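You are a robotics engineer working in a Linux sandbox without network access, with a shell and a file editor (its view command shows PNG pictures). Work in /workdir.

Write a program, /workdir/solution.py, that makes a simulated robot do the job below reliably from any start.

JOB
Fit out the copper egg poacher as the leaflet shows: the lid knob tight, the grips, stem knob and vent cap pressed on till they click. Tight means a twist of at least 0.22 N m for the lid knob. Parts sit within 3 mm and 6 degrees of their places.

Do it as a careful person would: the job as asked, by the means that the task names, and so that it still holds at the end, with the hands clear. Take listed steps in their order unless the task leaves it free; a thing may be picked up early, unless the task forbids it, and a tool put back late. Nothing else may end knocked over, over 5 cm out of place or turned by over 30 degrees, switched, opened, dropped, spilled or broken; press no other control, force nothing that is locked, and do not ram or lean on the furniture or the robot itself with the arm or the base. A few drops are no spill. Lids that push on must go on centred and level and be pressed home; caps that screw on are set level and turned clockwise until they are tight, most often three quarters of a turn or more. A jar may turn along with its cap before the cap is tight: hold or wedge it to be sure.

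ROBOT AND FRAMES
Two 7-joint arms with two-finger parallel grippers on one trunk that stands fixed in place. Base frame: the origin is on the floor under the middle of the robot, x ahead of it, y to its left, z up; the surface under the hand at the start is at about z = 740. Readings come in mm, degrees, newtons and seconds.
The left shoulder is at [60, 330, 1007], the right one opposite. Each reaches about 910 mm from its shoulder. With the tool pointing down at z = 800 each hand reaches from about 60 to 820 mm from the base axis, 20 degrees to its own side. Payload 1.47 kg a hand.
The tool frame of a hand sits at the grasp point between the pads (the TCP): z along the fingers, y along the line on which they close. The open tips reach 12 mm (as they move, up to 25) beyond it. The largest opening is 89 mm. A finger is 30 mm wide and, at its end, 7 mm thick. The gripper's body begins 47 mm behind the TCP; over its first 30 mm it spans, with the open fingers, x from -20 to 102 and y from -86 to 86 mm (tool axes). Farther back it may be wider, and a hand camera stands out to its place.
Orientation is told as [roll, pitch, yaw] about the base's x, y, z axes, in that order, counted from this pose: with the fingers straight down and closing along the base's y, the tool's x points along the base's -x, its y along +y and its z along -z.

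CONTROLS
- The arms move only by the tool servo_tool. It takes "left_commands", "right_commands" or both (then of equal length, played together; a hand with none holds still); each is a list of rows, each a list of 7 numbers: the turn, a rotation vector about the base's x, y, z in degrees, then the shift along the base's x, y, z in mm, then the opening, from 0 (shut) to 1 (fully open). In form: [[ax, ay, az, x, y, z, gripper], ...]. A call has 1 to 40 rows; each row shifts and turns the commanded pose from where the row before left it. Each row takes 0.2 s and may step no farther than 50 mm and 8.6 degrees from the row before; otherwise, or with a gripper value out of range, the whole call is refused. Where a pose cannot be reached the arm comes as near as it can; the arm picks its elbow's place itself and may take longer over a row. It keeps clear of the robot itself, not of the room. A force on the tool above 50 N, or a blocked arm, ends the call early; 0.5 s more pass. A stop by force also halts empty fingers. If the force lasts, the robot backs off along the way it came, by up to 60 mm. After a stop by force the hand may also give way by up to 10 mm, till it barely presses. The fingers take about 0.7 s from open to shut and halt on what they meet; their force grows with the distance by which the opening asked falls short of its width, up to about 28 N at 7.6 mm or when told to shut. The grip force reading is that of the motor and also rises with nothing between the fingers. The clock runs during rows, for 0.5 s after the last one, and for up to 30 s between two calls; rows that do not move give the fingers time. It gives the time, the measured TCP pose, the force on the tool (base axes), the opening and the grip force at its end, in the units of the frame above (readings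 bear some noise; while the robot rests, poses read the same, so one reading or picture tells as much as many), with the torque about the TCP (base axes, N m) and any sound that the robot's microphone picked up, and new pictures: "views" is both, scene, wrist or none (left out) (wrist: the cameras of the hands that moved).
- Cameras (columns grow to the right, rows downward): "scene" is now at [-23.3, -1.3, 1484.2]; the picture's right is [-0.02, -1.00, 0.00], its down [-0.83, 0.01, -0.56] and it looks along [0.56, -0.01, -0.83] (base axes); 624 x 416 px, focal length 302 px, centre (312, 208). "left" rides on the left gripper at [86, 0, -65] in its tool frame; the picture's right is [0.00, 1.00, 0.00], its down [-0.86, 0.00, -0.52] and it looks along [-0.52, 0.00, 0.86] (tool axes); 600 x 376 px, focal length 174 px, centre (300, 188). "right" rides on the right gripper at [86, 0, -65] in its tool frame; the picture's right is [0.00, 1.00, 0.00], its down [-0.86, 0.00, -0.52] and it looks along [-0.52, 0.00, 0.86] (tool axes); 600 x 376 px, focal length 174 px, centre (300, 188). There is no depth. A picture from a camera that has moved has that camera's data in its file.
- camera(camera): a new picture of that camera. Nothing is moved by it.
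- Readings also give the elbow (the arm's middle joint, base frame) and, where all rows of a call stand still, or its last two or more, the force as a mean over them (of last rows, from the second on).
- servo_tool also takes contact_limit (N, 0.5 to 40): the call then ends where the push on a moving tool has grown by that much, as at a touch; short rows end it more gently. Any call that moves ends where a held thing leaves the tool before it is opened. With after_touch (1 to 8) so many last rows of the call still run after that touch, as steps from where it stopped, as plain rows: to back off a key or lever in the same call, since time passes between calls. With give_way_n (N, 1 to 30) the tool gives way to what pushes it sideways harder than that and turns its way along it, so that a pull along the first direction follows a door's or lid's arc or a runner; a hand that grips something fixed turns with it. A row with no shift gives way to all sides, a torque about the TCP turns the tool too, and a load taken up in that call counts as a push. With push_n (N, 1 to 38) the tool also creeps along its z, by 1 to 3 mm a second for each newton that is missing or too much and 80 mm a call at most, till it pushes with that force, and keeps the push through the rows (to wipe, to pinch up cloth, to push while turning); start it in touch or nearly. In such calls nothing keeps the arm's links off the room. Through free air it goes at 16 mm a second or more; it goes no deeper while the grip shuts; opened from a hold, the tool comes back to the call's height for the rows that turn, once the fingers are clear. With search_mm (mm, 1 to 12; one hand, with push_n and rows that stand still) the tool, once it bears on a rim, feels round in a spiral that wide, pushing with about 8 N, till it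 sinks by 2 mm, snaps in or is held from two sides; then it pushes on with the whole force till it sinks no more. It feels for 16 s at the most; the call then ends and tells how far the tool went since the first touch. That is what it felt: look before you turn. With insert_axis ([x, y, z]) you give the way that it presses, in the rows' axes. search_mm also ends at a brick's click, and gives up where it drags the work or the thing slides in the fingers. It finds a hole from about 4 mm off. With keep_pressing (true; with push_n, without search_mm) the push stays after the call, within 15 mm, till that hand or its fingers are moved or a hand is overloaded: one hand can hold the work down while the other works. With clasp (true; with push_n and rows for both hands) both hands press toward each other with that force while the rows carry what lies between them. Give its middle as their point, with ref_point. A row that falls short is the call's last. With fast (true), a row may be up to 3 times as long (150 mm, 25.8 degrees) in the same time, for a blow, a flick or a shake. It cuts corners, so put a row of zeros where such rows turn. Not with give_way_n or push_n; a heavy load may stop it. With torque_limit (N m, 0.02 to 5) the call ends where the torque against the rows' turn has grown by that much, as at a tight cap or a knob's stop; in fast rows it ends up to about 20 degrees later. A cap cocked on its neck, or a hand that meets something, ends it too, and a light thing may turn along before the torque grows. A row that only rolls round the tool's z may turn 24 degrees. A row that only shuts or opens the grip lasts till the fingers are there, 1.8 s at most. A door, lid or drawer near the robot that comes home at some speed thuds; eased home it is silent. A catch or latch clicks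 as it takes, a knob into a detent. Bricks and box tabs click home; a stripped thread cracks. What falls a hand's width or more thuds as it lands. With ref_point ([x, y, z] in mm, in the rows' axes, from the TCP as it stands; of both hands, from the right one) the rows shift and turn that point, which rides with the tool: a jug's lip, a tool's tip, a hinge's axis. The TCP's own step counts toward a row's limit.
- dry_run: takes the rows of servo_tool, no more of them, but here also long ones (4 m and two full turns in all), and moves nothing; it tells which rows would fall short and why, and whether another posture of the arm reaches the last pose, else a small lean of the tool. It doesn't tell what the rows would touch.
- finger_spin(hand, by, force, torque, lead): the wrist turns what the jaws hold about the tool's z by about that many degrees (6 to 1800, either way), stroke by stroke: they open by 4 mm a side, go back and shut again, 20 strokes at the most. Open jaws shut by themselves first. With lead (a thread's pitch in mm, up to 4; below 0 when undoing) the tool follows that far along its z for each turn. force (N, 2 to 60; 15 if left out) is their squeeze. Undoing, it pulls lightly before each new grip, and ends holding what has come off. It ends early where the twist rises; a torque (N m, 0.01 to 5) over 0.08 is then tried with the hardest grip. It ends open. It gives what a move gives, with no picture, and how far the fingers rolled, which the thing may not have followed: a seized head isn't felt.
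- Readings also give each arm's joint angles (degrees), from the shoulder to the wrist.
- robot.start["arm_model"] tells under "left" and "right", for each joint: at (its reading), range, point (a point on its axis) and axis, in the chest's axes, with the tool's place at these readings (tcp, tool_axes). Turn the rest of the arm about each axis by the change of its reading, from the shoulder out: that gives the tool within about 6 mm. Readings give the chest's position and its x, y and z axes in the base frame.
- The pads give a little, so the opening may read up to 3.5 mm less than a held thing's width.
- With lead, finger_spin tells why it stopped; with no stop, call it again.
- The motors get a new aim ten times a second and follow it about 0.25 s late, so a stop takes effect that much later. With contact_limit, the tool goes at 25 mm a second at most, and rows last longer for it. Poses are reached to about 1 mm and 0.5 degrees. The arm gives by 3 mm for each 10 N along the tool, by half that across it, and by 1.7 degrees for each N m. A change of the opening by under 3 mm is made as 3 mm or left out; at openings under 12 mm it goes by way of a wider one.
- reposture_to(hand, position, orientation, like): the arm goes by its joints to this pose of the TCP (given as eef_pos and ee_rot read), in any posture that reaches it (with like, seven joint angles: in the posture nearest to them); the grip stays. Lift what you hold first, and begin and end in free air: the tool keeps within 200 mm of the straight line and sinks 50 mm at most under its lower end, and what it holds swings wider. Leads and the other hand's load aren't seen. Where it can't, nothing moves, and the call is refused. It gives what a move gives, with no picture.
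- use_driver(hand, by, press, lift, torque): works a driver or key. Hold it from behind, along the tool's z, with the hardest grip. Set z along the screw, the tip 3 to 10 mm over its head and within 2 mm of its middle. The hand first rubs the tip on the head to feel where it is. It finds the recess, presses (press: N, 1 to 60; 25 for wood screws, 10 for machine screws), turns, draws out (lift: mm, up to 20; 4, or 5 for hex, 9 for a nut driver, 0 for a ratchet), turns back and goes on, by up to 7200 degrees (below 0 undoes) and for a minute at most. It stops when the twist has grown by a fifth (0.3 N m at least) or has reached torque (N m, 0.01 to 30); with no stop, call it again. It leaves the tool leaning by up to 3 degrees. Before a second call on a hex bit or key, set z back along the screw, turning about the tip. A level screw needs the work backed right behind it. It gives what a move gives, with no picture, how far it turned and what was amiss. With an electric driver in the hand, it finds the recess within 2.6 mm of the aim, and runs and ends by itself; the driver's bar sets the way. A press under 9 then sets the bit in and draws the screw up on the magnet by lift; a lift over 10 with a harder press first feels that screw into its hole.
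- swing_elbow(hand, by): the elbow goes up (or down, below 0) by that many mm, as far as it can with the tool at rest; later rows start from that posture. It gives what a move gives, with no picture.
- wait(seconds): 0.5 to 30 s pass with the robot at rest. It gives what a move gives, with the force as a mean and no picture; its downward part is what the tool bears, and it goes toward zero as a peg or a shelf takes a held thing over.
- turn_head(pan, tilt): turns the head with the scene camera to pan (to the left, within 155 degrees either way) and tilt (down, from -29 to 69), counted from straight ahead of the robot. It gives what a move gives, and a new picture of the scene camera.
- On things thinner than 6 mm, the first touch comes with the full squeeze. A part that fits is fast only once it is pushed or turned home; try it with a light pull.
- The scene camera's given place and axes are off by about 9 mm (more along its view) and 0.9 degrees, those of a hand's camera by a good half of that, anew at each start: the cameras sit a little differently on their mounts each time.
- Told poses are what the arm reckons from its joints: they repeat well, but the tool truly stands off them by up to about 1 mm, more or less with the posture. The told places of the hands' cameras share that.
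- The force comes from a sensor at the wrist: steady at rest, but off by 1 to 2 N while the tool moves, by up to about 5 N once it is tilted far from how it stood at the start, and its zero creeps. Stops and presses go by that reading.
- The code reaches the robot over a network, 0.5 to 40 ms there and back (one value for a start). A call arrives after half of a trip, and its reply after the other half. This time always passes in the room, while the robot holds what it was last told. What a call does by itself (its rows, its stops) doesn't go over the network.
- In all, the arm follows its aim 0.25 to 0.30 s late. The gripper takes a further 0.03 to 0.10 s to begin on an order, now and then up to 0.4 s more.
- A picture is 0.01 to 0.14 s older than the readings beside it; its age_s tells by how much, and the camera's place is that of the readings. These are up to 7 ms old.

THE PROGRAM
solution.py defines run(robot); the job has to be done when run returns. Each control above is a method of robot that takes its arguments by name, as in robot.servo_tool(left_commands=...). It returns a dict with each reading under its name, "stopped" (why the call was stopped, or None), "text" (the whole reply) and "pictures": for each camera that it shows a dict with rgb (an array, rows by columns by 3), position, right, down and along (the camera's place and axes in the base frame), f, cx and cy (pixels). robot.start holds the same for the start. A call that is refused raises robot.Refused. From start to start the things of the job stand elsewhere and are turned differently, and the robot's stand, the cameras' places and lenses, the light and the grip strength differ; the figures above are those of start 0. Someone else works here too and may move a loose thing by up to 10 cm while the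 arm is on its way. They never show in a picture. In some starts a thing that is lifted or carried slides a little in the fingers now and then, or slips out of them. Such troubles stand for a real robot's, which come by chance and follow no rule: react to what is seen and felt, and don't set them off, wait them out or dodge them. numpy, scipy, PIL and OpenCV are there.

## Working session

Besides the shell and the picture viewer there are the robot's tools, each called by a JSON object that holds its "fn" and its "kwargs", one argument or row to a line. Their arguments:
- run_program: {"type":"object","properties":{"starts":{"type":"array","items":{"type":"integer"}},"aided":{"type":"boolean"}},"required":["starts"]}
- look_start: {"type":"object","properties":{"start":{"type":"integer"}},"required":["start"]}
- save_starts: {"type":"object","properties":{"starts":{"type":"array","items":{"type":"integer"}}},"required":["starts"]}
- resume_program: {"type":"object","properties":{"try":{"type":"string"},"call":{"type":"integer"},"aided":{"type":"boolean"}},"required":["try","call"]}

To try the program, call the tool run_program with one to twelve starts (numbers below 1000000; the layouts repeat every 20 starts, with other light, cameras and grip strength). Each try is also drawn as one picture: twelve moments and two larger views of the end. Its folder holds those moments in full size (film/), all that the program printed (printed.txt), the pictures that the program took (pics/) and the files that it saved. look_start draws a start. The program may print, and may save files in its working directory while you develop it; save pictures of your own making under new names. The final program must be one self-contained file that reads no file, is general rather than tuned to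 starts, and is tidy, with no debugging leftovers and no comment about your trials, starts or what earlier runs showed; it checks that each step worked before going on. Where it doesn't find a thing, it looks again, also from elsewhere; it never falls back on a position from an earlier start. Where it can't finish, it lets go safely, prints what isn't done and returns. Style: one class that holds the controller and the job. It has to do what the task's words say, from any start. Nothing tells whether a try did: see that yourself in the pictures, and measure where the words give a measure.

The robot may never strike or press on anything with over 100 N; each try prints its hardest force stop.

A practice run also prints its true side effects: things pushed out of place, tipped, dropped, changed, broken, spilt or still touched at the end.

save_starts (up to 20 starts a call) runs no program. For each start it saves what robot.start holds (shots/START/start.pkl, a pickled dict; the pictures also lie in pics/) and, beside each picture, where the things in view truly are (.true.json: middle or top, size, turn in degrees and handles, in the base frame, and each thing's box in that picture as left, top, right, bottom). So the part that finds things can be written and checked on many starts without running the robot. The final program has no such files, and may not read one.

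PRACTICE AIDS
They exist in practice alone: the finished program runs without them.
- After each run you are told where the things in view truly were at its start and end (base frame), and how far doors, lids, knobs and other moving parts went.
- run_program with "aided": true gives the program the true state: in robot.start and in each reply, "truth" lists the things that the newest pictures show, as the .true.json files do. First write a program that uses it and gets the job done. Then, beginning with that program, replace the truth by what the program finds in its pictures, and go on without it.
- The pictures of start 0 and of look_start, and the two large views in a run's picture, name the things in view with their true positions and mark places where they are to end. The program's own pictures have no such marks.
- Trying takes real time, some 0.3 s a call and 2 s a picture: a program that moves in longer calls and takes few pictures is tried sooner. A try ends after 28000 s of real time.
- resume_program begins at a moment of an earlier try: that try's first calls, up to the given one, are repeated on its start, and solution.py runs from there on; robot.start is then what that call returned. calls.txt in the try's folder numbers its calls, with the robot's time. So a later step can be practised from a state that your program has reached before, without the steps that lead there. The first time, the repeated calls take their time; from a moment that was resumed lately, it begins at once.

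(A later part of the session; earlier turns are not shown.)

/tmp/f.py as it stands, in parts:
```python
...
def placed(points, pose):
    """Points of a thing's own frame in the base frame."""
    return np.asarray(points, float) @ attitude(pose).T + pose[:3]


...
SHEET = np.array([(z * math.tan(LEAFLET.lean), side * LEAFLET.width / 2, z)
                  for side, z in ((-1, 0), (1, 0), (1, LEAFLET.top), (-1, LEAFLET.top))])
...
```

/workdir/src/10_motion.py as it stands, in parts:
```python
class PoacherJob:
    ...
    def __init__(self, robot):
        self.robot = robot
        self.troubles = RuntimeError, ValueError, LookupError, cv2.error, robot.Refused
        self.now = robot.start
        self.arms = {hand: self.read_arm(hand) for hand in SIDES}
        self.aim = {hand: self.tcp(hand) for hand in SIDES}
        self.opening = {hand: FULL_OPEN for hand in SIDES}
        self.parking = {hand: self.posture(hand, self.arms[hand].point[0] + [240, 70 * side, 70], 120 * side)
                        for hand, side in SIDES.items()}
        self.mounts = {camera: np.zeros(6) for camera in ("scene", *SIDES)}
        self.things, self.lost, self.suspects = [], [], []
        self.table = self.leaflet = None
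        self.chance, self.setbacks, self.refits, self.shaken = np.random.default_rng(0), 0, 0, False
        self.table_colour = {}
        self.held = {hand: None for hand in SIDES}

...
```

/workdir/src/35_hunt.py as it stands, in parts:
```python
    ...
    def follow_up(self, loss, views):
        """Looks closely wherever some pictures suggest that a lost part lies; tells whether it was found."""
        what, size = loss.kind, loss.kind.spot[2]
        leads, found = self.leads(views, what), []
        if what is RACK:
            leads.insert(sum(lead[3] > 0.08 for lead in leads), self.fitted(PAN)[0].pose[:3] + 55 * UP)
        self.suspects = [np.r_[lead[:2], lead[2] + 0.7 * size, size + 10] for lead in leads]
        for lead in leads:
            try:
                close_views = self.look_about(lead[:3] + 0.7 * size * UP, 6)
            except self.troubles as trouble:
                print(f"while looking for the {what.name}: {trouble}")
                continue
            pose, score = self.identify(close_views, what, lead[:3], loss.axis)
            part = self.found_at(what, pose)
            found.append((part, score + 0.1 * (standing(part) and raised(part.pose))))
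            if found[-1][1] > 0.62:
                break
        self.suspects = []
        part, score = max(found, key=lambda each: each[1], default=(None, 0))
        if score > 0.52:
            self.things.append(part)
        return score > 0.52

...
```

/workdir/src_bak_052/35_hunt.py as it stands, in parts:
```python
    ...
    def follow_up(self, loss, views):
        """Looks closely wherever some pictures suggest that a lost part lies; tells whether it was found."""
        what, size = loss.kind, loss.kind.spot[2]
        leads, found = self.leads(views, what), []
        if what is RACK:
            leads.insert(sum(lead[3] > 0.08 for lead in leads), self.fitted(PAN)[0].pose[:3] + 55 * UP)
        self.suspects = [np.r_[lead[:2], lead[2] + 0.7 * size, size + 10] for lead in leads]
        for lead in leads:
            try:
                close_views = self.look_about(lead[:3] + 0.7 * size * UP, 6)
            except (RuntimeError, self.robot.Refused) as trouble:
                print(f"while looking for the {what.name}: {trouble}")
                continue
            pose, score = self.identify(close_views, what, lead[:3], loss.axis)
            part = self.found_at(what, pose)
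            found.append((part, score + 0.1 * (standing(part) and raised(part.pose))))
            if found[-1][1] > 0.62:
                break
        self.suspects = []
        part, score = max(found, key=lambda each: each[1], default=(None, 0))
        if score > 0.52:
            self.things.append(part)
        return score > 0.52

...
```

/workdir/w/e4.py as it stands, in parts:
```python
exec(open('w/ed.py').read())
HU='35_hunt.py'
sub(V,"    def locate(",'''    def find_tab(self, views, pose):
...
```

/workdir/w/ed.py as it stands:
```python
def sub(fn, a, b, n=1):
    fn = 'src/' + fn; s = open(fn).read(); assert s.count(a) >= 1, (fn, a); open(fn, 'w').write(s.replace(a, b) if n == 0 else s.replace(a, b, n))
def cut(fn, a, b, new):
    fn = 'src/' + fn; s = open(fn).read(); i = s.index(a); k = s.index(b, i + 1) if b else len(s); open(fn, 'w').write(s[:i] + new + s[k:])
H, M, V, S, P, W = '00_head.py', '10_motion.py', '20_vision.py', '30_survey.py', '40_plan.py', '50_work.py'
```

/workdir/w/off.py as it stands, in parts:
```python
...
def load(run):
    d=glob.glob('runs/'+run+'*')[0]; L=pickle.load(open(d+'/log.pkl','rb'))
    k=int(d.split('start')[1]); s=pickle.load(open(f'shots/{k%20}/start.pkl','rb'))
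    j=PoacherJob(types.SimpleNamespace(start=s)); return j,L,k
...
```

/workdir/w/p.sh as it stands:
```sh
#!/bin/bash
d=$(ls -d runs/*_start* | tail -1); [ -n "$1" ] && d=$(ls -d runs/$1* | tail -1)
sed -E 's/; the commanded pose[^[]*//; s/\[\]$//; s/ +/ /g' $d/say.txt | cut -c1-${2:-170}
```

{"fn": "run_program", "kwargs": {
  "starts": [231,232,233,234,235,236,237,238,239,240]
}}

```text
start 231: the program ran to its end; ended at 880 s after 409 calls; force stops 0; side effects: none; picture: runs/065_start231/film.png
truly, at the start (base frame, mm): copper pan middle [406.0, -80.0, 773.0], turned -92.0 degrees; cup rack middle [478.0, 219.0, 752.0], turned -98.0 degrees; egg cup middle [249.0, -116.0, 761.0], turned 82.0 degrees; egg cup middle [282.0, 205.0, 761.0], turned 12.0 degrees; egg cup middle [308.0, 359.0, 761.0], turned 111.0 degrees; egg cup middle [322.0, 110.0, 761.0], turned 64.0 degrees; copper lid middle [586.0, -416.0, 762.0], turned 75.0 degrees; brass knob collar middle [363.0, -264.0, 744.0], turned 13.0 degrees; side grip middle [263.0, 16.0, 747.0], turned -78.0 degrees; side grip middle [553.0, -195.0, 747.0], turned 1.0 degrees; stem knob middle [213.0, 290.0, 747.0], turned -175.0 degrees; lid knob middle [258.0, -187.0, 753.0], turned -83.0 degrees; vent cap middle [395.0, -383.0, 747.0], turned 84.0 degrees; leaflet middle [701.0, 18.0, 873.0], turned -90.0 degrees
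truly, at the end (base frame, mm): copper pan middle [407.0, -75.0, 773.0], turned -92.0 degrees; cup rack middle [407.0, -75.0, 794.0], turned -92.0 degrees; egg cup middle [372.0, -108.0, 782.0], turned -138.0 degrees; egg cup middle [439.0, -110.0, 782.0], turned -47.0 degrees; egg cup middle [442.0, -42.0, 782.0], turned 43.0 degrees; egg cup middle [374.0, -40.0, 782.0], turned 133.0 degrees; copper lid middle [407.0, -75.0, 822.0], turned -93.0 degrees; brass knob collar middle [407.0, -75.0, 828.0], turned 41.0 degrees; side grip middle [403.0, -186.0, 802.0], turned -92.0 degrees; side grip middle [411.0, 37.0, 802.0], turned 89.0 degrees; stem knob middle [407.0, -75.0, 805.0], turned 153.0 degrees; lid knob middle [407.0, -75.0, 846.0], turned -102.0 degrees; vent cap middle [405.0, -117.0, 831.0], turned 140.0 degrees
the poacher is fitted out
cpu 83

start 232: the program ran to its end; ended at 949 s after 451 calls; force stops 0; side effects: none; picture: runs/065_start232/film.png
truly, at the start (base frame, mm): copper pan middle [465.0, 30.0, 773.0], turned -90.0 degrees; cup rack middle [588.0, 306.0, 752.0], turned -97.0 degrees; egg cup middle [390.0, 545.0, 761.0], turned 141.0 degrees; egg cup middle [419.0, 232.0, 761.0], turned 8.0 degrees; egg cup middle [308.0, 423.0, 761.0], turned -58.0 degrees; egg cup middle [606.0, 87.0, 761.0], turned -60.0 degrees; copper lid middle [524.0, -301.0, 762.0], turned -78.0 degrees; brass knob collar middle [405.0, -459.0, 744.0], turned 154.0 degrees; side grip middle [324.0, 12.0, 747.0], turned 97.0 degrees; side grip middle [280.0, -190.0, 747.0], turned 153.0 degrees; stem knob middle [394.0, 395.0, 747.0], turned 56.0 degrees; lid knob middle [300.0, -51.0, 753.0], turned 177.0 degrees; vent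 cap middle [340.0, -190.0, 747.0], turned 166.0 degrees
truly, at the end (base frame, mm): copper pan middle [467.0, 31.0, 773.0], turned -90.0 degrees; copper lid middle [467.0, 31.0, 822.0], turned -91.0 degrees; brass knob collar middle [467.0, 30.0, 828.0], turned -148.0 degrees; side grip middle [467.0, 143.0, 802.0], turned 91.0 degrees; side grip middle [467.0, -81.0, 802.0], turned 89.0 degrees; lid knob middle [467.0, 31.0, 846.0], turned -167.0 degrees; vent cap middle [466.0, -11.0, 831.0], turned -166.0 degrees
setback: the left hand missed the side grip
the poacher is fitted out
cpu 81

start 233: the program ran to its end; ended at 864 s after 393 calls; force stops 0; side effects: none; picture: runs/065_start233/film.png
truly, at the start (base frame, mm): copper pan middle [565.0, -20.0, 773.0], turned -90.0 degrees; cup rack middle [723.0, 330.0, 752.0], turned 164.0 degrees; egg cup middle [398.0, 159.0, 761.0], turned -12.0 degrees; egg cup middle [519.0, 339.0, 761.0], turned -1.0 degrees; egg cup middle [423.0, 420.0, 761.0], turned 15.0 degrees; egg cup middle [560.0, 178.0, 761.0], turned 46.0 degrees; copper lid middle [576.0, -376.0, 762.0], turned -89.0 degrees; brass knob collar middle [467.0, -199.0, 744.0], turned -91.0 degrees; side grip middle [369.0, -38.0, 747.0], turned -174.0 degrees; side grip middle [403.0, 32.0, 747.0], turned 68.0 degrees; stem knob middle [459.0, 229.0, 747.0], turned -137.0 degrees; lid knob middle [436.0, -33.0, 753.0], turned -78.0 degrees; vent cap middle [545.0, -183.0, 747.0], turned -148.0 degrees
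truly, at the end (base frame, mm): copper pan middle [566.0, -19.0, 773.0], turned -90.0 degrees; cup rack middle [566.0, -19.0, 794.0], turned 90.0 degrees; egg cup middle [600.0, 16.0, 782.0], turned 46.0 degrees; egg cup middle [532.0, -53.0, 782.0], turned -133.0 degrees; egg cup middle [601.0, -52.0, 782.0], turned -45.0 degrees; egg cup middle [532.0, 16.0, 782.0], turned 136.0 degrees; copper lid middle [566.0, -19.0, 822.0], turned -89.0 degrees; brass knob collar middle [566.0, -19.0, 828.0], turned -60.0 degrees; side grip middle [566.0, 93.0, 802.0], turned -89.0 degrees; side grip middle [567.0, -131.0, 802.0], turned 89.0 degrees; stem knob middle [566.0, -19.0, 805.0], turned -166.0 degrees; lid knob middle [566.0, -19.0, 846.0], turned -92.0 degrees; vent cap middle [567.0, -61.0, 831.0], turned -147.0 degrees
the poacher is fitted out
cpu 81

start 234: the program ran to its end; ended at 1117 s after 534 calls; force stops 0; side effects: none; picture: runs/065_start234/film.png
truly, at the start (base frame, mm): copper pan middle [639.0, 96.0, 773.0], turned -94.0 degrees; cup rack middle [700.0, 374.0, 752.0], turned -73.0 degrees; egg cup middle [446.0, 328.0, 761.0], turned -12.0 degrees; egg cup middle [542.0, 449.0, 761.0], turned -22.0 degrees; egg cup middle [559.0, 620.0, 761.0], turned -46.0 degrees; egg cup middle [534.0, 307.0, 761.0], turned 61.0 degrees; copper lid middle [670.0, -203.0, 762.0], turned 37.0 degrees; brass knob collar middle [495.0, -83.0, 744.0], turned -50.0 degrees; side grip middle [417.0, 112.0, 747.0], turned -174.0 degrees; side grip middle [496.0, 157.0, 747.0], turned -3.0 degrees; stem knob middle [445.0, 220.0, 747.0], turned -51.0 degrees; lid knob middle [494.0, -163.0, 753.0], turned 66.0 degrees; vent cap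 middle [585.0, -378.0, 747.0], turned 5.0 degrees
truly, at the end (base frame, mm): copper pan middle [601.0, 57.0, 773.0], turned -93.0 degrees; copper lid middle [601.0, 58.0, 822.0], turned -93.0 degrees; brass knob collar middle [601.0, 58.0, 828.0], turned -23.0 degrees; side grip middle [607.0, 169.0, 802.0], turned -92.0 degrees; side grip middle [594.0, -54.0, 802.0], turned -94.0 degrees; lid knob middle [601.0, 58.0, 846.0], turned 76.0 degrees; vent cap middle [599.0, 16.0, 831.0], turned 30.0 degrees
setback: the side grip slipped out of the right hand
the poacher is fitted out
cpu 102

start 235: the program ran to its end; ended at 961 s after 453 calls; force stops 0; side effects: none; picture: runs/065_start235/film.png
truly, at the start (base frame, mm): copper pan middle [415.0, -20.0, 773.0], turned -90.0 degrees; cup rack middle [563.0, 240.0, 752.0], turned 119.0 degrees; egg cup middle [241.0, 207.0, 761.0], turned 102.0 degrees; egg cup middle [371.0, 426.0, 761.0], turned 112.0 degrees; egg cup middle [265.0, 21.0, 761.0], turned -85.0 degrees; egg cup middle [369.0, 319.0, 761.0], turned -141.0 degrees; copper lid middle [452.0, -362.0, 762.0], turned -107.0 degrees; brass knob collar middle [286.0, -172.0, 744.0], turned -93.0 degrees; side grip middle [545.0, 29.0, 747.0], turned -171.0 degrees; side grip middle [274.0, 113.0, 747.0], turned 92.0 degrees; stem knob middle [461.0, 469.0, 747.0], turned 139.0 degrees; lid knob middle [263.0, -284.0, 753.0], turned 93.0 degrees; vent cap middle [212.0, -232.0, 747.0], turned -78.0 degrees; leaflet middle [684.0, -101.0, 873.0], turned -90.0 degrees
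truly, at the end (base frame, mm): copper pan middle [415.0, -95.0, 773.0], turned -83.0 degrees; copper lid middle [415.0, -95.0, 822.0], turned -83.0 degrees; brass knob collar middle [415.0, -95.0, 828.0], turned -86.0 degrees; side grip middle [429.0, -206.0, 802.0], turned 96.0 degrees; side grip middle [401.0, 17.0, 802.0], turned 98.0 degrees; lid knob middle [415.0, -95.0, 846.0], turned 115.0 degrees; vent cap middle [421.0, -137.0, 831.0], turned -71.0 degrees
setback: the poacher isn't where it was
the poacher is fitted out
cpu 84

start 236: the program ran to its end; ended at 965 s after 448 calls; force stops 0; side effects: none; picture: runs/065_start236/film.png
truly, at the start (base frame, mm): copper pan middle [440.0, 103.0, 773.0], turned 177.0 degrees; cup rack middle [597.0, 336.0, 752.0], turned -61.0 degrees; egg cup middle [362.0, 376.0, 761.0], turned -65.0 degrees; egg cup middle [256.0, 484.0, 761.0], turned -141.0 degrees; egg cup middle [426.0, 628.0, 761.0], turned 0.0 degrees; egg cup middle [418.0, 267.0, 761.0], turned 19.0 degrees; copper lid middle [473.0, -199.0, 762.0], turned 34.0 degrees; brass knob collar middle [255.0, 42.0, 744.0], turned -119.0 degrees; side grip middle [270.0, 179.0, 747.0], turned -26.0 degrees; side grip middle [255.0, -45.0, 747.0], turned 35.0 degrees; stem knob middle [526.0, 520.0, 747.0], turned 81.0 degrees; lid knob middle [223.0, -273.0, 753.0], turned -54.0 degrees; vent cap middle [280.0, -184.0, 747.0], turned -17.0 degrees; leaflet middle [744.0, -24.0, 873.0], turned -91.0 degrees
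truly, at the end (base frame, mm): copper pan middle [443.0, 103.0, 773.0], turned 176.0 degrees; copper lid middle [443.0, 103.0, 822.0], turned 176.0 degrees; brass knob collar middle [443.0, 103.0, 828.0], turned -92.0 degrees; side grip middle [555.0, 96.0, 802.0], turned -4.0 degrees; side grip middle [331.0, 110.0, 802.0], turned -3.0 degrees; lid knob middle [443.0, 103.0, 846.0], turned -14.0 degrees; vent cap middle [401.0, 106.0, 831.0], turned 10.0 degrees
setback: the left hand missed the egg cup
the poacher is fitted out
cpu 93

start 237: the program ran to its end; ended at 915 s after 431 calls; force stops 0; side effects: none; picture: runs/065_start237/film.png
truly, at the start (base frame, mm): copper pan middle [515.0, 30.0, 773.0], turned -90.0 degrees; cup rack middle [621.0, 296.0, 752.0], turned -74.0 degrees; egg cup middle [353.0, 174.0, 761.0], turned -16.0 degrees; egg cup middle [403.0, 347.0, 761.0], turned 148.0 degrees; egg cup middle [595.0, 485.0, 761.0], turned -154.0 degrees; egg cup middle [463.0, 243.0, 761.0], turned 51.0 degrees; copper lid middle [568.0, -258.0, 762.0], turned -70.0 degrees; brass knob collar middle [385.0, -199.0, 744.0], turned 84.0 degrees; side grip middle [372.0, 48.0, 747.0], turned -135.0 degrees; side grip middle [345.0, -53.0, 747.0], turned -168.0 degrees; stem knob middle [475.0, 550.0, 747.0], turned 166.0 degrees; lid knob middle [351.0, -326.0, 753.0], turned -142.0 degrees; vent cap middle [308.0, -210.0, 747.0], turned -12.0 degrees; leaflet middle [828.0, -98.0, 873.0], turned -81.0 degrees
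truly, at the end (base frame, mm): copper pan middle [516.0, 27.0, 773.0], turned -91.0 degrees; cup rack middle [515.0, 27.0, 794.0], turned -91.0 degrees; egg cup middle [549.0, -9.0, 782.0], turned -46.0 degrees; egg cup middle [482.0, 60.0, 782.0], turned 134.0 degrees; egg cup middle [481.0, -7.0, 782.0], turned -135.0 degrees; egg cup middle [551.0, 60.0, 782.0], turned 43.0 degrees; copper lid middle [516.0, 28.0, 822.0], turned -91.0 degrees; brass knob collar middle [516.0, 28.0, 828.0], turned 112.0 degrees; side grip middle [514.0, -85.0, 802.0], turned -92.0 degrees; side grip middle [518.0, 139.0, 802.0], turned -90.0 degrees; stem knob middle [515.0, 27.0, 805.0], turned 119.0 degrees; lid knob middle [516.0, 28.0, 846.0], turned -128.0 degrees; vent cap middle [515.0, -14.0, 831.0], turned -12.0 degrees; stitched buffing mop middle [480.0, -740.0, 1111.0], turned -150.0 degrees
the poacher is fitted out
cpu 86

start 238: the program ran to its end; ended at 1128 s after 538 calls; force stops 0; side effects: none; picture: runs/065_start238/film.png
truly, at the start (base frame, mm): copper pan middle [421.0, 23.0, 773.0], turned -90.0 degrees; cup rack middle [518.0, 298.0, 752.0], turned -175.0 degrees; egg cup middle [312.0, 461.0, 761.0], turned 160.0 degrees; egg cup middle [291.0, 350.0, 761.0], turned 29.0 degrees; egg cup middle [518.0, 480.0, 761.0], turned 103.0 degrees; egg cup middle [368.0, 238.0, 761.0], turned 48.0 degrees; copper lid middle [533.0, -329.0, 762.0], turned -41.0 degrees; brass knob collar middle [312.0, -157.0, 744.0], turned -168.0 degrees; side grip middle [273.0, 142.0, 747.0], turned 161.0 degrees; side grip middle [284.0, 32.0, 747.0], turned 14.0 degrees; stem knob middle [237.0, 255.0, 747.0], turned -97.0 degrees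; lid knob middle [285.0, -279.0, 753.0], turned 94.0 degrees; vent cap middle [339.0, -330.0, 747.0], turned 72.0 degrees; leaflet middle [744.0, 84.0, 873.0], turned -96.0 degrees
truly, at the end (base frame, mm): copper pan middle [423.0, 24.0, 773.0], turned -91.0 degrees; copper lid middle [425.0, 24.0, 822.0], turned -91.0 degrees; brass knob collar middle [424.0, 24.0, 828.0], turned -168.0 degrees; side grip middle [422.0, -88.0, 802.0], turned 88.0 degrees; side grip middle [425.0, 136.0, 802.0], turned 90.0 degrees; lid knob middle [425.0, 24.0, 846.0], turned 107.0 degrees; vent cap middle [424.0, -18.0, 831.0], turned -135.0 degrees
setback: the vent cap slipped out of the right hand
the poacher is fitted out
cpu 106

start 239: the program ran to its end; ended at 934 s after 452 calls; force stops 0; side effects: none; picture: runs/065_start239/film.png
truly, at the start (base frame, mm): copper pan middle [415.0, 80.0, 773.0], turned -90.0 degrees; cup rack middle [601.0, 448.0, 752.0], turned 74.0 degrees; egg cup middle [248.0, 276.0, 761.0], turned -32.0 degrees; egg cup middle [370.0, 586.0, 761.0], turned -30.0 degrees; egg cup middle [554.0, 262.0, 761.0], turned -51.0 degrees; egg cup middle [340.0, 279.0, 761.0], turned 85.0 degrees; copper lid middle [433.0, -282.0, 762.0], turned 144.0 degrees; brass knob collar middle [242.0, -106.0, 744.0], turned 47.0 degrees; side grip middle [564.0, 20.0, 747.0], turned 137.0 degrees; side grip middle [537.0, -101.0, 747.0], turned 155.0 degrees; stem knob middle [424.0, 298.0, 747.0], turned -76.0 degrees; lid knob middle [449.0, -104.0, 753.0], turned -126.0 degrees; vent cap middle [315.0, -96.0, 747.0], turned 165.0 degrees; leaflet middle [724.0, 22.0, 873.0], turned -91.0 degrees
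truly, at the end (base frame, mm): copper pan middle [417.0, 81.0, 773.0], turned -90.0 degrees; copper lid middle [417.0, 82.0, 822.0], turned -91.0 degrees; brass knob collar middle [418.0, 82.0, 828.0], turned 45.0 degrees; side grip middle [418.0, -31.0, 802.0], turned 89.0 degrees; side grip middle [417.0, 193.0, 802.0], turned 91.0 degrees; lid knob middle [417.0, 82.0, 846.0], turned -111.0 degrees; vent cap middle [417.0, 40.0, 831.0], turned -165.0 degrees; stitched buffing mop middle [380.0, -690.0, 1111.0], turned -150.0 degrees
the poacher is fitted out
cpu 80

start 240: the program ran to its end; ended at 1023 s after 491 calls; force stops 0; side effects: none; picture: runs/065_start240/film.png
truly, at the start (base frame, mm): copper pan middle [486.0, -44.0, 773.0], turned -90.0 degrees; cup rack middle [617.0, 385.0, 752.0], turned 114.0 degrees; egg cup middle [386.0, 163.0, 761.0], turned 164.0 degrees; egg cup middle [457.0, 321.0, 761.0], turned -9.0 degrees; egg cup middle [347.0, 315.0, 761.0], turned -47.0 degrees; egg cup middle [548.0, 138.0, 761.0], turned -40.0 degrees; copper lid middle [522.0, -398.0, 762.0], turned -100.0 degrees; brass knob collar middle [522.0, -232.0, 744.0], turned -102.0 degrees; side grip middle [297.0, -28.0, 747.0], turned -169.0 degrees; side grip middle [341.0, -160.0, 747.0], turned 143.0 degrees; stem knob middle [366.0, -5.0, 747.0], turned -38.0 degrees; lid knob middle [357.0, -334.0, 753.0], turned -94.0 degrees; vent cap middle [451.0, -214.0, 747.0], turned 8.0 degrees; leaflet middle [720.0, -20.0, 873.0], turned -94.0 degrees
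truly, at the end (base frame, mm): copper pan middle [491.0, -47.0, 773.0], turned -92.0 degrees; cup rack middle [491.0, -47.0, 794.0], turned 88.0 degrees; egg cup middle [459.0, -12.0, 782.0], turned 132.0 degrees; egg cup middle [525.0, -81.0, 782.0], turned -46.0 degrees; egg cup middle [457.0, -80.0, 782.0], turned -135.0 degrees; egg cup middle [527.0, -13.0, 782.0], turned 44.0 degrees; copper lid middle [491.0, -47.0, 822.0], turned -91.0 degrees; brass knob collar middle [491.0, -47.0, 828.0], turned -81.0 degrees; side grip middle [494.0, 65.0, 802.0], turned -91.0 degrees; side grip middle [487.0, -159.0, 802.0], turned 87.0 degrees; stem knob middle [491.0, -47.0, 805.0], turned -40.0 degrees; lid knob middle [491.0, -47.0, 846.0], turned -82.0 degrees; vent cap middle [490.0, -89.0, 831.0], turned 35.0 degrees
setback: the collar slipped out of the right hand
the poacher is fitted out
cpu 88
```

```bash
cd /workdir; for d in runs/065_*; do echo $d; grep -A1 -E "in \[" $d/say.txt | grep -B1 -E "pressed.*w5[56]" | grep -v '^--' | cut -c1-110; grep -E "!|SEARCH" $d/say.txt | cut -c1-200; done
```

```text
runs/065_start231
  103 #20   in [ 0.04 -0.11  1.4 ] F [-0.3  0.   0.8] j3 -16
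  109 #20   pressed [ 405.3 -186.9  818.3] y-91.6 F[-3.2 -8.  17.5] T0.10 w56.0
  196 #29   in [ 0.34 -0.41  1.4 ] F [-0.5  0.2  0.3] j3 21
  200 #29   pressed [410.3  37.1 818.6] y-91.0 F[-3.7 -0.8 17. ] T-0.03 w56.0
runs/065_start232
   97 #20   in [0.34 0.02 0.6 ] F [0.1 0.2 1. ] j3 4
  102 #20   pressed [467.4 -79.5 817.9] y-90.2 F[-2.7 -8.4 19.4] T0.12 w55.9
  256 #45   in [ 0.54 -0.42  1.2 ] F [-0.2  0.7  0.6] j3 -7
  262 #45   pressed [466.3 143.  818.2] y90.9 F[-4.8  8.5 20.3] T-0.12 w55.9
runs/065_start233
  101 #20   in [ 0.1  -0.49  1.3 ] F [-0.1 -0.3  1. ] j3 -13
  107 #20   pressed [567.   90.5 818.3] y90.3 F[-5.1  6.9 18.7] T-0.13 w56.0
  160 #27   in [-0.03 -0.02  1.6 ] F [-0.3  0.1  0.2] j3 -4
  166 #27   pressed [ 566.8 -131.2  818.2] y-90.8 F[-3.8 -7.5 17.8] T0.13 w56.0
runs/065_start234
  135 #24   in [ 0.08 -0.25  1.  ] F [-0.1  0.   0.7] j3 -9
  141 #24   pressed [607.2 165.9 818.9] y87.2 F[-3.9  7.3 18.9] T-0.15 w55.9
  301 #49   in [ 0.03 -0.17  1.5 ] F [-0.1 -0.5  0.6] j3 -14
  306 #49   pressed [594.6 -54.8 818.5] y-94.0 F[-5.  -7.6 19.7] T0.13 w55.9
  214 #32     ! stopped in row 5 (right hand): the held thing left the tool; the commanded pose is now the measured one [] [409.2, 28.5, 782.2]
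runs/065_start235
  189 #39   in [ 0.12 -0.39  1.4 ] F [-0.5 -0.7  0.2] j3 2
  194 #39   pressed [406.3  11.3 818.4] y-87.2 F[-3.   7.2 19.2] T-0.09 w55.9
  253 #46   in [ 0.24 -0.15  1.  ] F [ 0.5 -0.1  0. ] j3 -13
  258 #46   pressed [ 415.8 -205.3  818.6] y-88.2 F[-3.9 -7.2 21.3] T0.05 w55.9
runs/065_start236
   98 #20   in [0.28 0.45 1.4 ] F [0.1 0.1 0.8] j3 0
  104 #20   pressed [330.7 111.9 819. ] y176.9 F[-8.  -3.9 19.4] T-0.11 w56.1
  154 #27   in [-0.29 -0.1   1.3 ] F [0.2 0.5 0.3] j3 -0
  158 #27   pressed [554.5  96.7 818.7] y-3.9 F[ 0.2 -2.6 15.5] T0.03 w56.1
runs/065_start237
  105 #20   in [ 0.32 -0.01  1.4 ] F [ 0.1 -0.6  0.6] j3 -14
  110 #20   pressed [517.8 139.1 819.2] y89.9 F[-5.   7.5 20.6] T-0.13 w55.9
  196 #29   in [ 0.17 -0.3   1.5 ] F [ 0.1 -0.5  0.7] j3 -4
  201 #29   pressed [513.5 -85.1 818.9] y88.7 F[-2.7 -0.8 15.3] T0.03 w55.9
runs/065_start238
  103 #20   in [ 0.11 -0.07  0.9 ] F [ 0.5 -0.6  0.2] j3 -3
  108 #20   pressed [424.5 130.8 818.2] y89.4 F[-4.2  7.9 19.5] T-0.11 w56.0
  162 #27   in [0.21 0.26 0.3 ] F [-0.3 -0.6  0.3] j3 -7
  168 #27   pressed [421.2 -89.2 817.9] y-91.4 F[-2.5 -8.6 18.6] T0.11 w56.0
  860 #112     ! stopped in row 8 (right hand): the held thing left the tool; the commanded pose is now the measured one [] [391.0, -150.3, 847.4]
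runs/065_start239
  110 #20   in [-0.58 -0.31  1.3 ] F [0.2 0.2 0.4] j3 4
  115 #20   pressed [417.1 188.7 818.6] y90.3 F[-3.4  8.4 19.1] T-0.13 w56.0
  168 #27   in [ 0.9  -0.43  1.5 ] F [-0.1 -0.3  0.7] j3 -0
  173 #27   pressed [417.8 -30.3 818.7] y-90.7 F[-2.9 -8.4 18.7] T0.10 w56.0
runs/065_start240
   97 #20   in [-0.13 -0.12  1.1 ] F [0.  0.1 0.3] j3 -2
  102 #20   pressed [ 489.6 -154.8  818.3] y90.4 F[-3.8 -7.9 19.1] T0.11 w56.0
  169 #27   in [-0.96 -0.99  1.2 ] F [ 0.1 -0.3  0.4] j3 -15
  175 #27   pressed [486.6  67.2 818.6] y91.5 F[-3.5  8.  19.1] T-0.15 w56.0
  292 #34     SEARCH [ 3.5 -4.2 -4.4] [1.8 4.2 4.2] None []
  685 #90     ! stopped in row 5 (right hand): the held thing left the tool; the commanded pose is now the measured one [] [520.9, -192.4, 846.5]
```

```bash
cd /workdir; w/p.sh 065_start240 150 | sed -n 12,40p; w/p.sh 065_start235 150 | sed -n 1,50p
```

```text
 146 #26 took side grip left [297.39 -27.38 740. 10.86] yaw 11 lean 0 0 off [ 0.18 -0. 24.5 ] w 56.0
 169 #27 PECKS 6 side grip [-0.96 -0.99 0.4 ]
 169 #27 in [-0.96 -0.99 1.2 ] F [ 0.1 -0.3 0.4] j3 -15
 175 #27 pressed [486.6 67.2 818.6] y91.5 F[-3.5 8. 19.1] T-0.15 w56.0
 186 #29 poacher [487.32 -43.97 740. 90.52] d [-0.22 -3.33 0. -1.06] 0.69
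 186 #29 == rack call 96
 194 #31 poacher [487.7 -43.54 740. 90.53] d [0.38 0.43 0. 0.01] 0.76
 211 #33 took rack left [617.19 386.25 740. 23.64] yaw 180 lean 0 0 off [ 0.09 0. 29.8 ] w 12.7
 292 #34 SEARCH [ 3.5 -4.2 -4.4] [1.8 4.2 4.2] None 
 292 #34 PECKS 20 rack [ 4.38 -4.69 2. ]
 292 #34 in [ 4.38 -4.69 2. ] F [1.8 4.2 4.2] j3 14
 304 #36 poacher [490.77 -46.11 740. 88.27] d [ 3.06 -2.56 0. -2.27] 0.73
 304 #36 OFF out of true rack [-1.4 0.1 0. 9.6] 0.89 true 
 318 #40 OFF out of true rack [-1.5 -0.1 0. 9.6] 0.87 true 
 335 #40 TRUED UP rack
 347 #44 sits rack [-0.2 -0.2 0. 0.5] 0.85 true 
 347 #44 == stem knob call 181
 363 #46 poacher [490.38 -48.35 740. 87.97] d [-0.39 -2.24 0. -0.3 ] 0.81
 363 #46 sits rack [-0.1 -0.2 0. 0.5] 0.88 true 
 386 #48 took stem knob right [365.98 -5.88 740. -9.03] yaw 330 lean 0 0 off [-0.35 0. 27. ] w 19.6
 393 #49 in [ 0.58 -0.01 1.1 ] F [-0.1 0.1 0.2] j3 -3
 395 #49 pressed [491.1 -47.7 824.8] y-31.3 F[-3.2 -1.4 10.4] T0.01 w19.6
 406 #51 poacher [490.25 -48.33 740. 88.03] d [-0.13 0.02 0. 0.06] 0.78
 406 #51 sits rack [ 0.1 -0.9 0. 0.3] 0.82 true 
 406 #51 == egg cup call 208
 419 #53 poacher [490.76 -46.1 740. 88.33] d [0.51 2.23 0. 0.3 ] 0.72
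 419 #53 sits rack [-0.1 -0.8 0. 0.3] 0.89 true 
 437 #55 took egg cup left [386.71 163.97 740. 165.23] yaw 165 lean 0 0 off [18.21 0. 55.2 ] w 14.0
 446 #56 in [ 0.59 -0. 0.6 ] F [ 0.1 -0.4 2.1] j3 4
 0 #0 == side grip call 0
 56 #15 survey side(275,113,92) side(545,30,8) rack(563,240,29) collar(287,-171,-3) stem(461,468,0) pan(415,-21,90) egg(369,318,214) egg(264,22,276) e
 56 #15 == side grip call 33 lost side grip
 56 #15 == side grip call 33
 69 #17 poacher [414.97 -19.98 740. 90.12] d [-0.07 0.7 0. -0.16] 0.75
 87 #19 took side grip left [274.48 112.36 740. 91.66] yaw 272 lean 0 0 off [ 0.16 0. 24.2 ] w 55.9
setback: the poacher isn't where it was
 90 #20 == side grip call 48
 102 #20 set down [305. 125. 740. 91.66] yaw 272 pitch 0
 102 #20 == side grip call 53 lost side grip
 113 #22 poacher [414.49 -20.53 740. 72.45] d [ -0.48 -0.55 0. -17.67] 0.01
 123 #24 poacher [407.93 -94.37 740. 92.78] d [-0.38 -0.67 0. 0.05] 0.96
 123 #24 == side grip call 62 lost side grip
 134 #28 leads side grip [322. 126. 746. 0.34] [453.93 -36.37 800. 0.24] [478. -90. 764. 0.23] [292. 120. 746. 0.22]
 151 #34 identify side grip [322. 126. 746.] [305. 125. 739. 92. -2. 0.] tilt 2 sc 0.99 
 151 #34 == side grip call 82
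 163 #36 poacher [408.5 -94.97 740. 92.83] d [ 0.58 -0.6 0. 0.04] 0.79
 180 #38 took side grip left [305.14 124.42 740. 91.62] yaw 272 lean 0 0 off [-0.09 0. 24.5 ] w 55.9
 189 #39 in [ 0.12 -0.39 1.4 ] F [-0.5 -0.7 0.2] j3 2
 194 #39 pressed [406.3 11.3 818.4] y-87.2 F[-3. 7.2 19.2] T-0.09 w55.9
 205 #41 poacher [ 409.92 -100.82 740. 91.94] d [ 1.42 -5.85 0. -0.89] 0.75
 205 #41 == side grip call 108
 220 #43 poacher [409.88 -98.98 740. 91.78] d [-0.04 1.84 0. -0.16] 0.72
 243 #45 took side grip right [544.48 29.73 740. 8.8 ] yaw 9 lean 0 0 off [-0.08 0. 25. ] w 55.9
 253 #46 in [ 0.24 -0.15 1. ] F [ 0.5 -0.1 0. ] j3 -13
 258 #46 pressed [ 415.8 -205.3 818.6] y-88.2 F[-3.9 -7.2 21.3] T0.05 w55.9
 269 #48 poacher [411.09 -93.21 740. 92.54] d [1.21 5.77 0. 0.76] 0.75
 269 #48 == rack call 138
 278 #50 poacher [410. -94.85 740. 92.41] d [-1.09 -1.64 0. -0.13] 0.78
 297 #52 took rack left [562.72 239.73 740. 29.19] yaw 150 lean 0 0 off [-0.14 -0. 29.3 ] w 12.7
 307 #53 in [ 0.32 -0.24 0.2 ] F [-0.4 -0.8 1.2] j3 16
 318 #55 poacher [410.83 -94.65 740. 92.59] d [0.83 0.2 0. 0.17] 0.77
 318 #55 sits rack [-0.6 0.5 0. -0.1] 0.86 true 
 318 #55 == stem knob call 161
 327 #57 poacher [410.91 -94.71 740. 92.72] d [ 0.08 -0.06 0. 0.13] 0.78
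 327 #57 sits rack [-0.7 0.7 0. -0.1] 0.83 true 
 346 #59 took stem knob left [460.92 468.97 740. 0. ] yaw 180 lean 0 0 off [ 0.02 0. 26.5 ] w 19.9
 361 #60 PECKS 3 stem knob [0.42 0.72 0.1 ]
 361 #60 in [0.42 0.72 1.2 ] F [-1.1 -0.6 0.2] j3 25
 362 #60 pressed [411.2 -95.6 824.3] y122.7 F[-4.1 2.4 11.6] T-0.01 w19.9
 372 #62 poacher [411.25 -95.07 740. 92.52] d [ 0.34 -0.36 0. -0.19] 0.79
 372 #62 sits rack [-1.4 -0.3 0. -0. ] 0.85 true 
 372 #62 == egg cup call 188
 386 #64 poacher [411.04 -93.69 740. 92.54] d [-0.22 1.37 0. 0.02] 0.79
 386 #64 OFF out of true rack [-1.7 -0.4 0. 0. ] 0.83 true 
 400 #68 OFF out of true rack [-1.8 -0.5 0. -0. ] 0.88 true 
 417 #68 TRUED UP rack
 428 #72 sits rack [-0. -0.2 0. 0.1] 0.86 true 
 449 #74 took egg cup right [264.83 21.76 740. 273.7 ] yaw 274 lean 0 0 off [17.98 0. 55.5 ] w 13.9
 460 #75 in [0.08 0.03 0.3 ] F [-0.5 -0.1 0.6] j3 -6
```

```bash
cd /workdir; python3 - <<'EOF'
exec(open('w/ed.py').read())
sub(M, '        self.troubles = RuntimeError, ValueError, LookupError, cv2.error, robot.Refused\n', '')
sub('35_hunt.py', 'except self.troubles as trouble', 'except (RuntimeError, self.robot.Refused) as trouble')
sub(W, 'except self.troubles as trouble', 'except Exception as trouble', 0)
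EOF
grep -n "troubles\|except" src/*.py; ls w | head -80 | tr '\n' ' '; ls shots | wc -l; ls shots/5 shots/5/pics 2>/dev/null
```

```text
src/35_hunt.py:190:            except (RuntimeError, self.robot.Refused) as trouble:
src/50_work.py:396:            except Exception as trouble:
src/50_work.py:407:            except Exception as trouble:
R.pkl _res.py a.png b.png ba1.py ba2.py base.py base2.py dev_collect.py dev_k.py dev_log.py dev_m.py dev_p.py dev_s.py dev_t.py dev_truth.py dev_x.py drops.pkl e.py e1.py e2.py e3.py e4.py ed.py ends.png ends.py first.py g1.py g2.npy g2.py g3.py g4.py g5.py g6.py geo.py h1.py h2.pkl h2.py h3.py h4.py j1.py j2.py j3.py kin.py lay.py m0.png m1.png m2.png m3.png mk.sh mount4.pkl mounts.pkl mounts0.pkl mounts6.pkl o.png o1.txt o2.txt off.py ov.py p.sh prof res.sh shape.py shelf.pkl show.py st.py t.py t2.py 101
shots/5:
pics
start.pkl

shots/5/pics:
000_left.json
000_left.png
000_left.true.json
000_right.json
000_right.png
000_right.true.json
000_scene.json
000_scene.png
000_scene.true.json
```

```bash
cd /workdir; cat > w/leaf.py <<'EOF'
import pickle, glob, numpy as np, cv2, json, sys
src = ''.join(open(f).read() for f in sorted(glob.glob('src/[0-9]*.py'))); exec(src)
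tiles = []
for n in list(range(220, 240)):
    d = sorted(glob.glob(f'runs/06[05]_start{n}') + glob.glob(f'runs/059_start{n}'))[-1]
    L = pickle.load(open(d + '/log.pkl', 'rb')); leaf = L[-1]['leaflet']
    pics = sorted(glob.glob(d + '/pics/*.png'))
    pics = [p for p in pics if not p.split('/')[-1].startswith('000_')] if len(pics) != len(L) else pics
    best = None
    for e, p in zip(L, pics):
        if e['cam'] not in p or e['cam'] == 'scene': continue
        m = L[-1]['mounts'][e['cam']]; o = e['origin'] + m[:3] @ e['axes']; A = cv2.Rodrigues(np.radians(m[3:]))[0] @ e['axes']
        loc = (placed(SHEET, leaf) - o) @ A.T
        if loc[:, 2].min() < 30: continue
        px = (e['centre'] + e['f'] * loc[:, :2] / loc[:, 2:]).astype(np.float32)
        inside, _ = cv2.intersectConvexConvex(cv2.convexHull(px), np.float32([[0, 0], [600, 0], [600, 376], [0, 376]]))
        share = inside / cv2.contourArea(cv2.convexHull(px))
        if best is None or inside * share ** 4 > best[0]: best = inside * share ** 4, px, p
    H = cv2.getPerspectiveTransform(best[1], np.float32([[390, 280], [0, 280], [0, 0], [390, 0]]))
    tiles.append(cv2.warpPerspective(cv2.imread(best[2]), H, (390, 280), flags=cv2.INTER_CUBIC))
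cv2.imwrite('w/leaf.png', np.vstack([np.hstack(tiles[i:i + 4]) for i in range(0, 20, 4)]))
EOF
python3 w/leaf.py; ls runs/065_start231/pics | head -5; ls runs/065_start231/pics | wc -l
```

```text
000_left.json
000_left.png
000_right.json
000_right.png
000_scene.json
240
```

View /workdir/w/leaf.png

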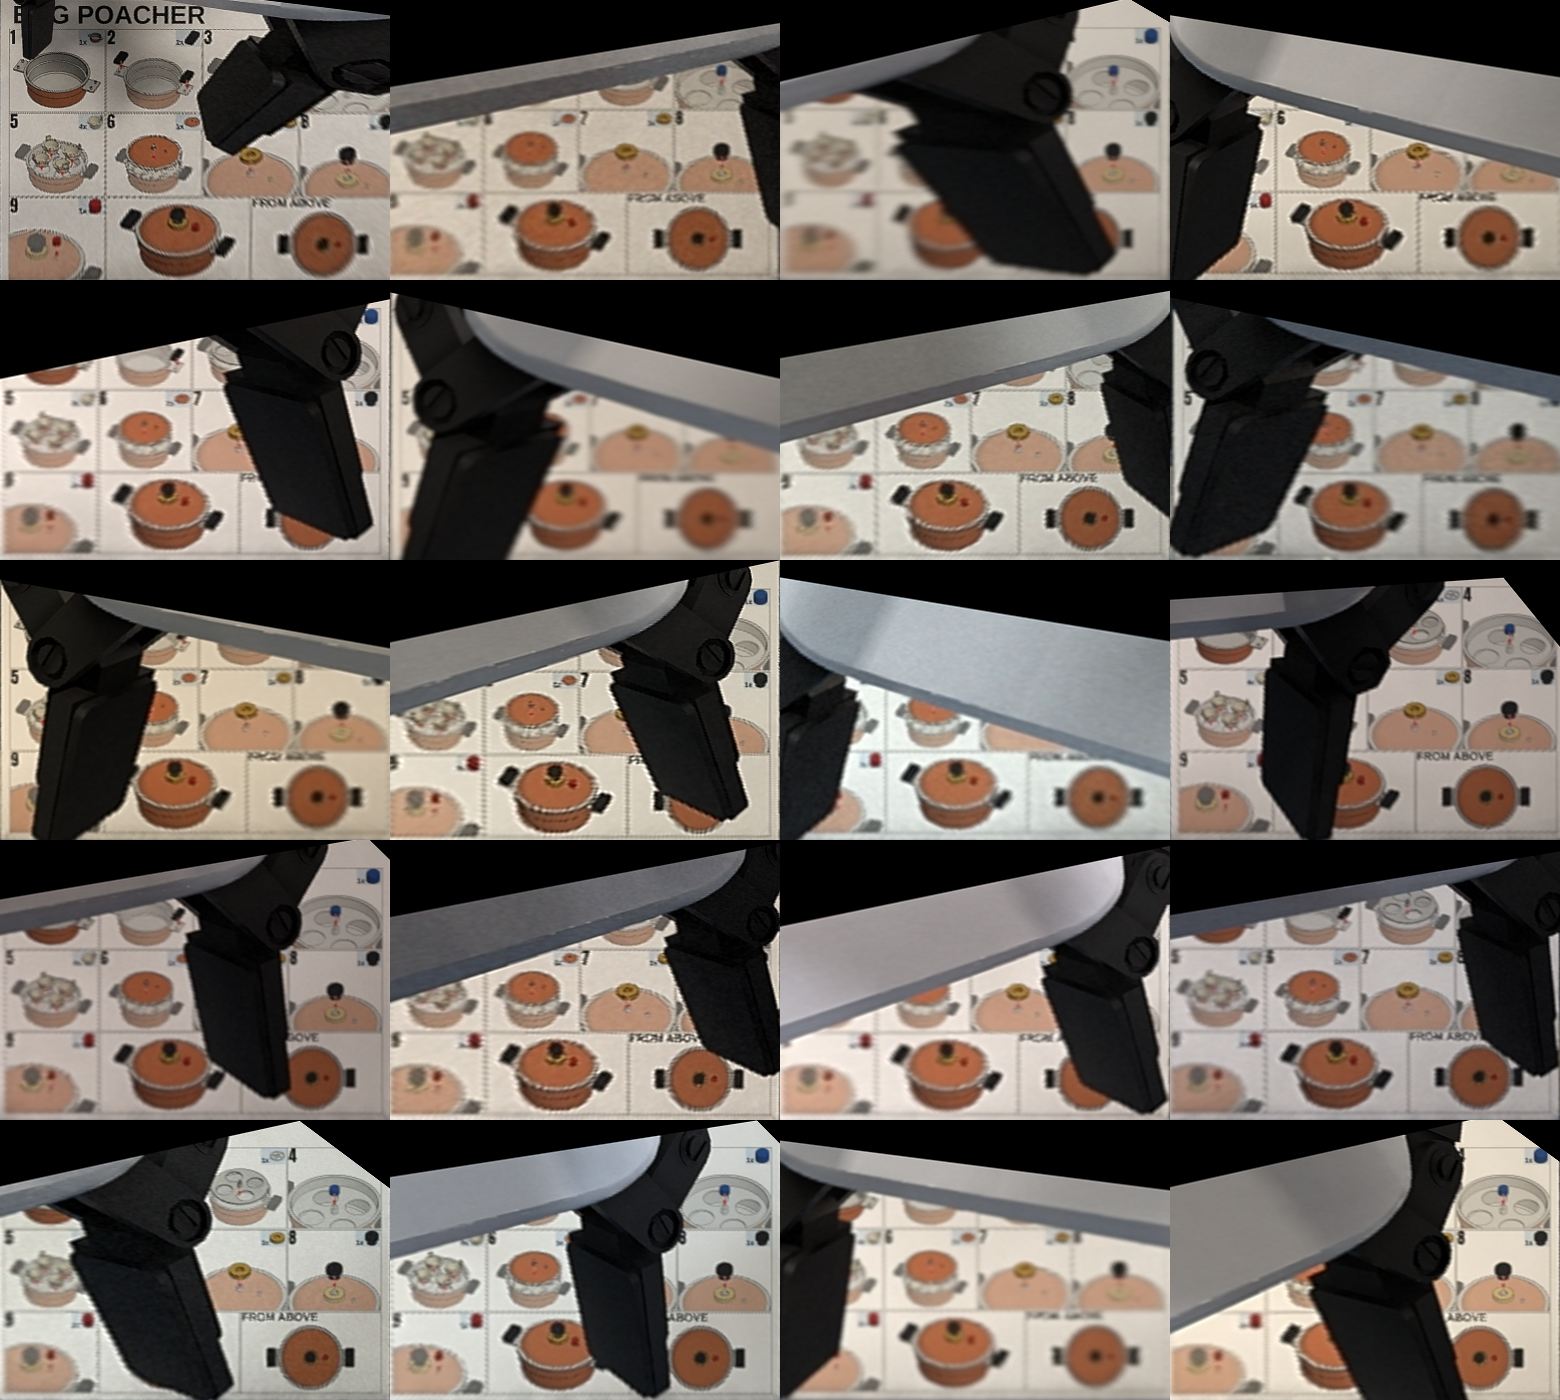

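```bash
cd /workdir; cp -r src src_bak_065; cat src/[0-9]*.py > solution.py; python3 -m py_compile solution.py && echo ok; awk 'length>120' solution.py | wc -l; wc -l solution.py; grep -nE "open\(|pickle|truth|import |TODO|debug|trial|start [0-9]" solution.py; python3 -m pyflakes solution.py 2>&1 | head; grep -n -B3 -A1 "^class \|^def run" solution.py; grep -c "^    # -----" solution.py; grep -n -B2 "^    # -----" solution.py | grep -v '^--' | cut -c1-60 | head -50; md5sum solution.py
```

```text
ok
0
2026 solution.py
7:import contextlib
8:import itertools
9:import math
10:from types import SimpleNamespace as Record
12:import cv2
13:import numpy as np
14:from scipy.ndimage import gaussian_filter1d, map_coordinates
15:from scipy.spatial.transform import Rotation
python3.13: No module named pyflakes
322-NEAREST, FARTHEST = 245.0, 685.0
323-
324-
325:class PoacherJob:
326-    """The controller of the robot and the job."""
--
2022-        self.finish()
2023-
2024-
2025:def run(robot):
2026-    PoacherJob(robot).work()
14
341-        self.held = {hand: None for hand in SIDES}
342-
343:    # --------------------------------------------------
369-        return np.array(self.now[hand + "_joint angles"]
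370-
371:    # --------------------------------------------------
415-        return None
416-
417:    # --------------------------------------------------
466-        return min(self.room(points, skip).min(), to_arm
467-
468:    # --------------------------------------------------
641-        self.park("left" if hand == "right" else "right"
642-
643:    # --------------------------------------------------
727-        return map_coordinates(image, [pixels[..., 1], p
728-
729:    # --------------------------------------------------
849-        return self.fit(views, what.body + what.marks, p
850-
851:    # --------------------------------------------------
977-        return np.median(np.abs(left))
978-
979:    # --------------------------------------------------
1149-        return views
1150-
1151:    # -------------------------------------------------
1369-        self.lost.append(loss_of(what, pan.pose))
1370-
1371:    # -------------------------------------------------
1608-        return None
1609-
1610:    # -------------------------------------------------
1745-        raise RuntimeError(f"no hand can get hold of th
1746-
1747:    # -------------------------------------------------
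1798-        return True
1799-
1800:    # -------------------------------------------------
1964-            self.inspect(hand, views, base if task.fixi
1965-
1966:    # -------------------------------------------------
991576850ea693095834180255251e55  solution.py
```

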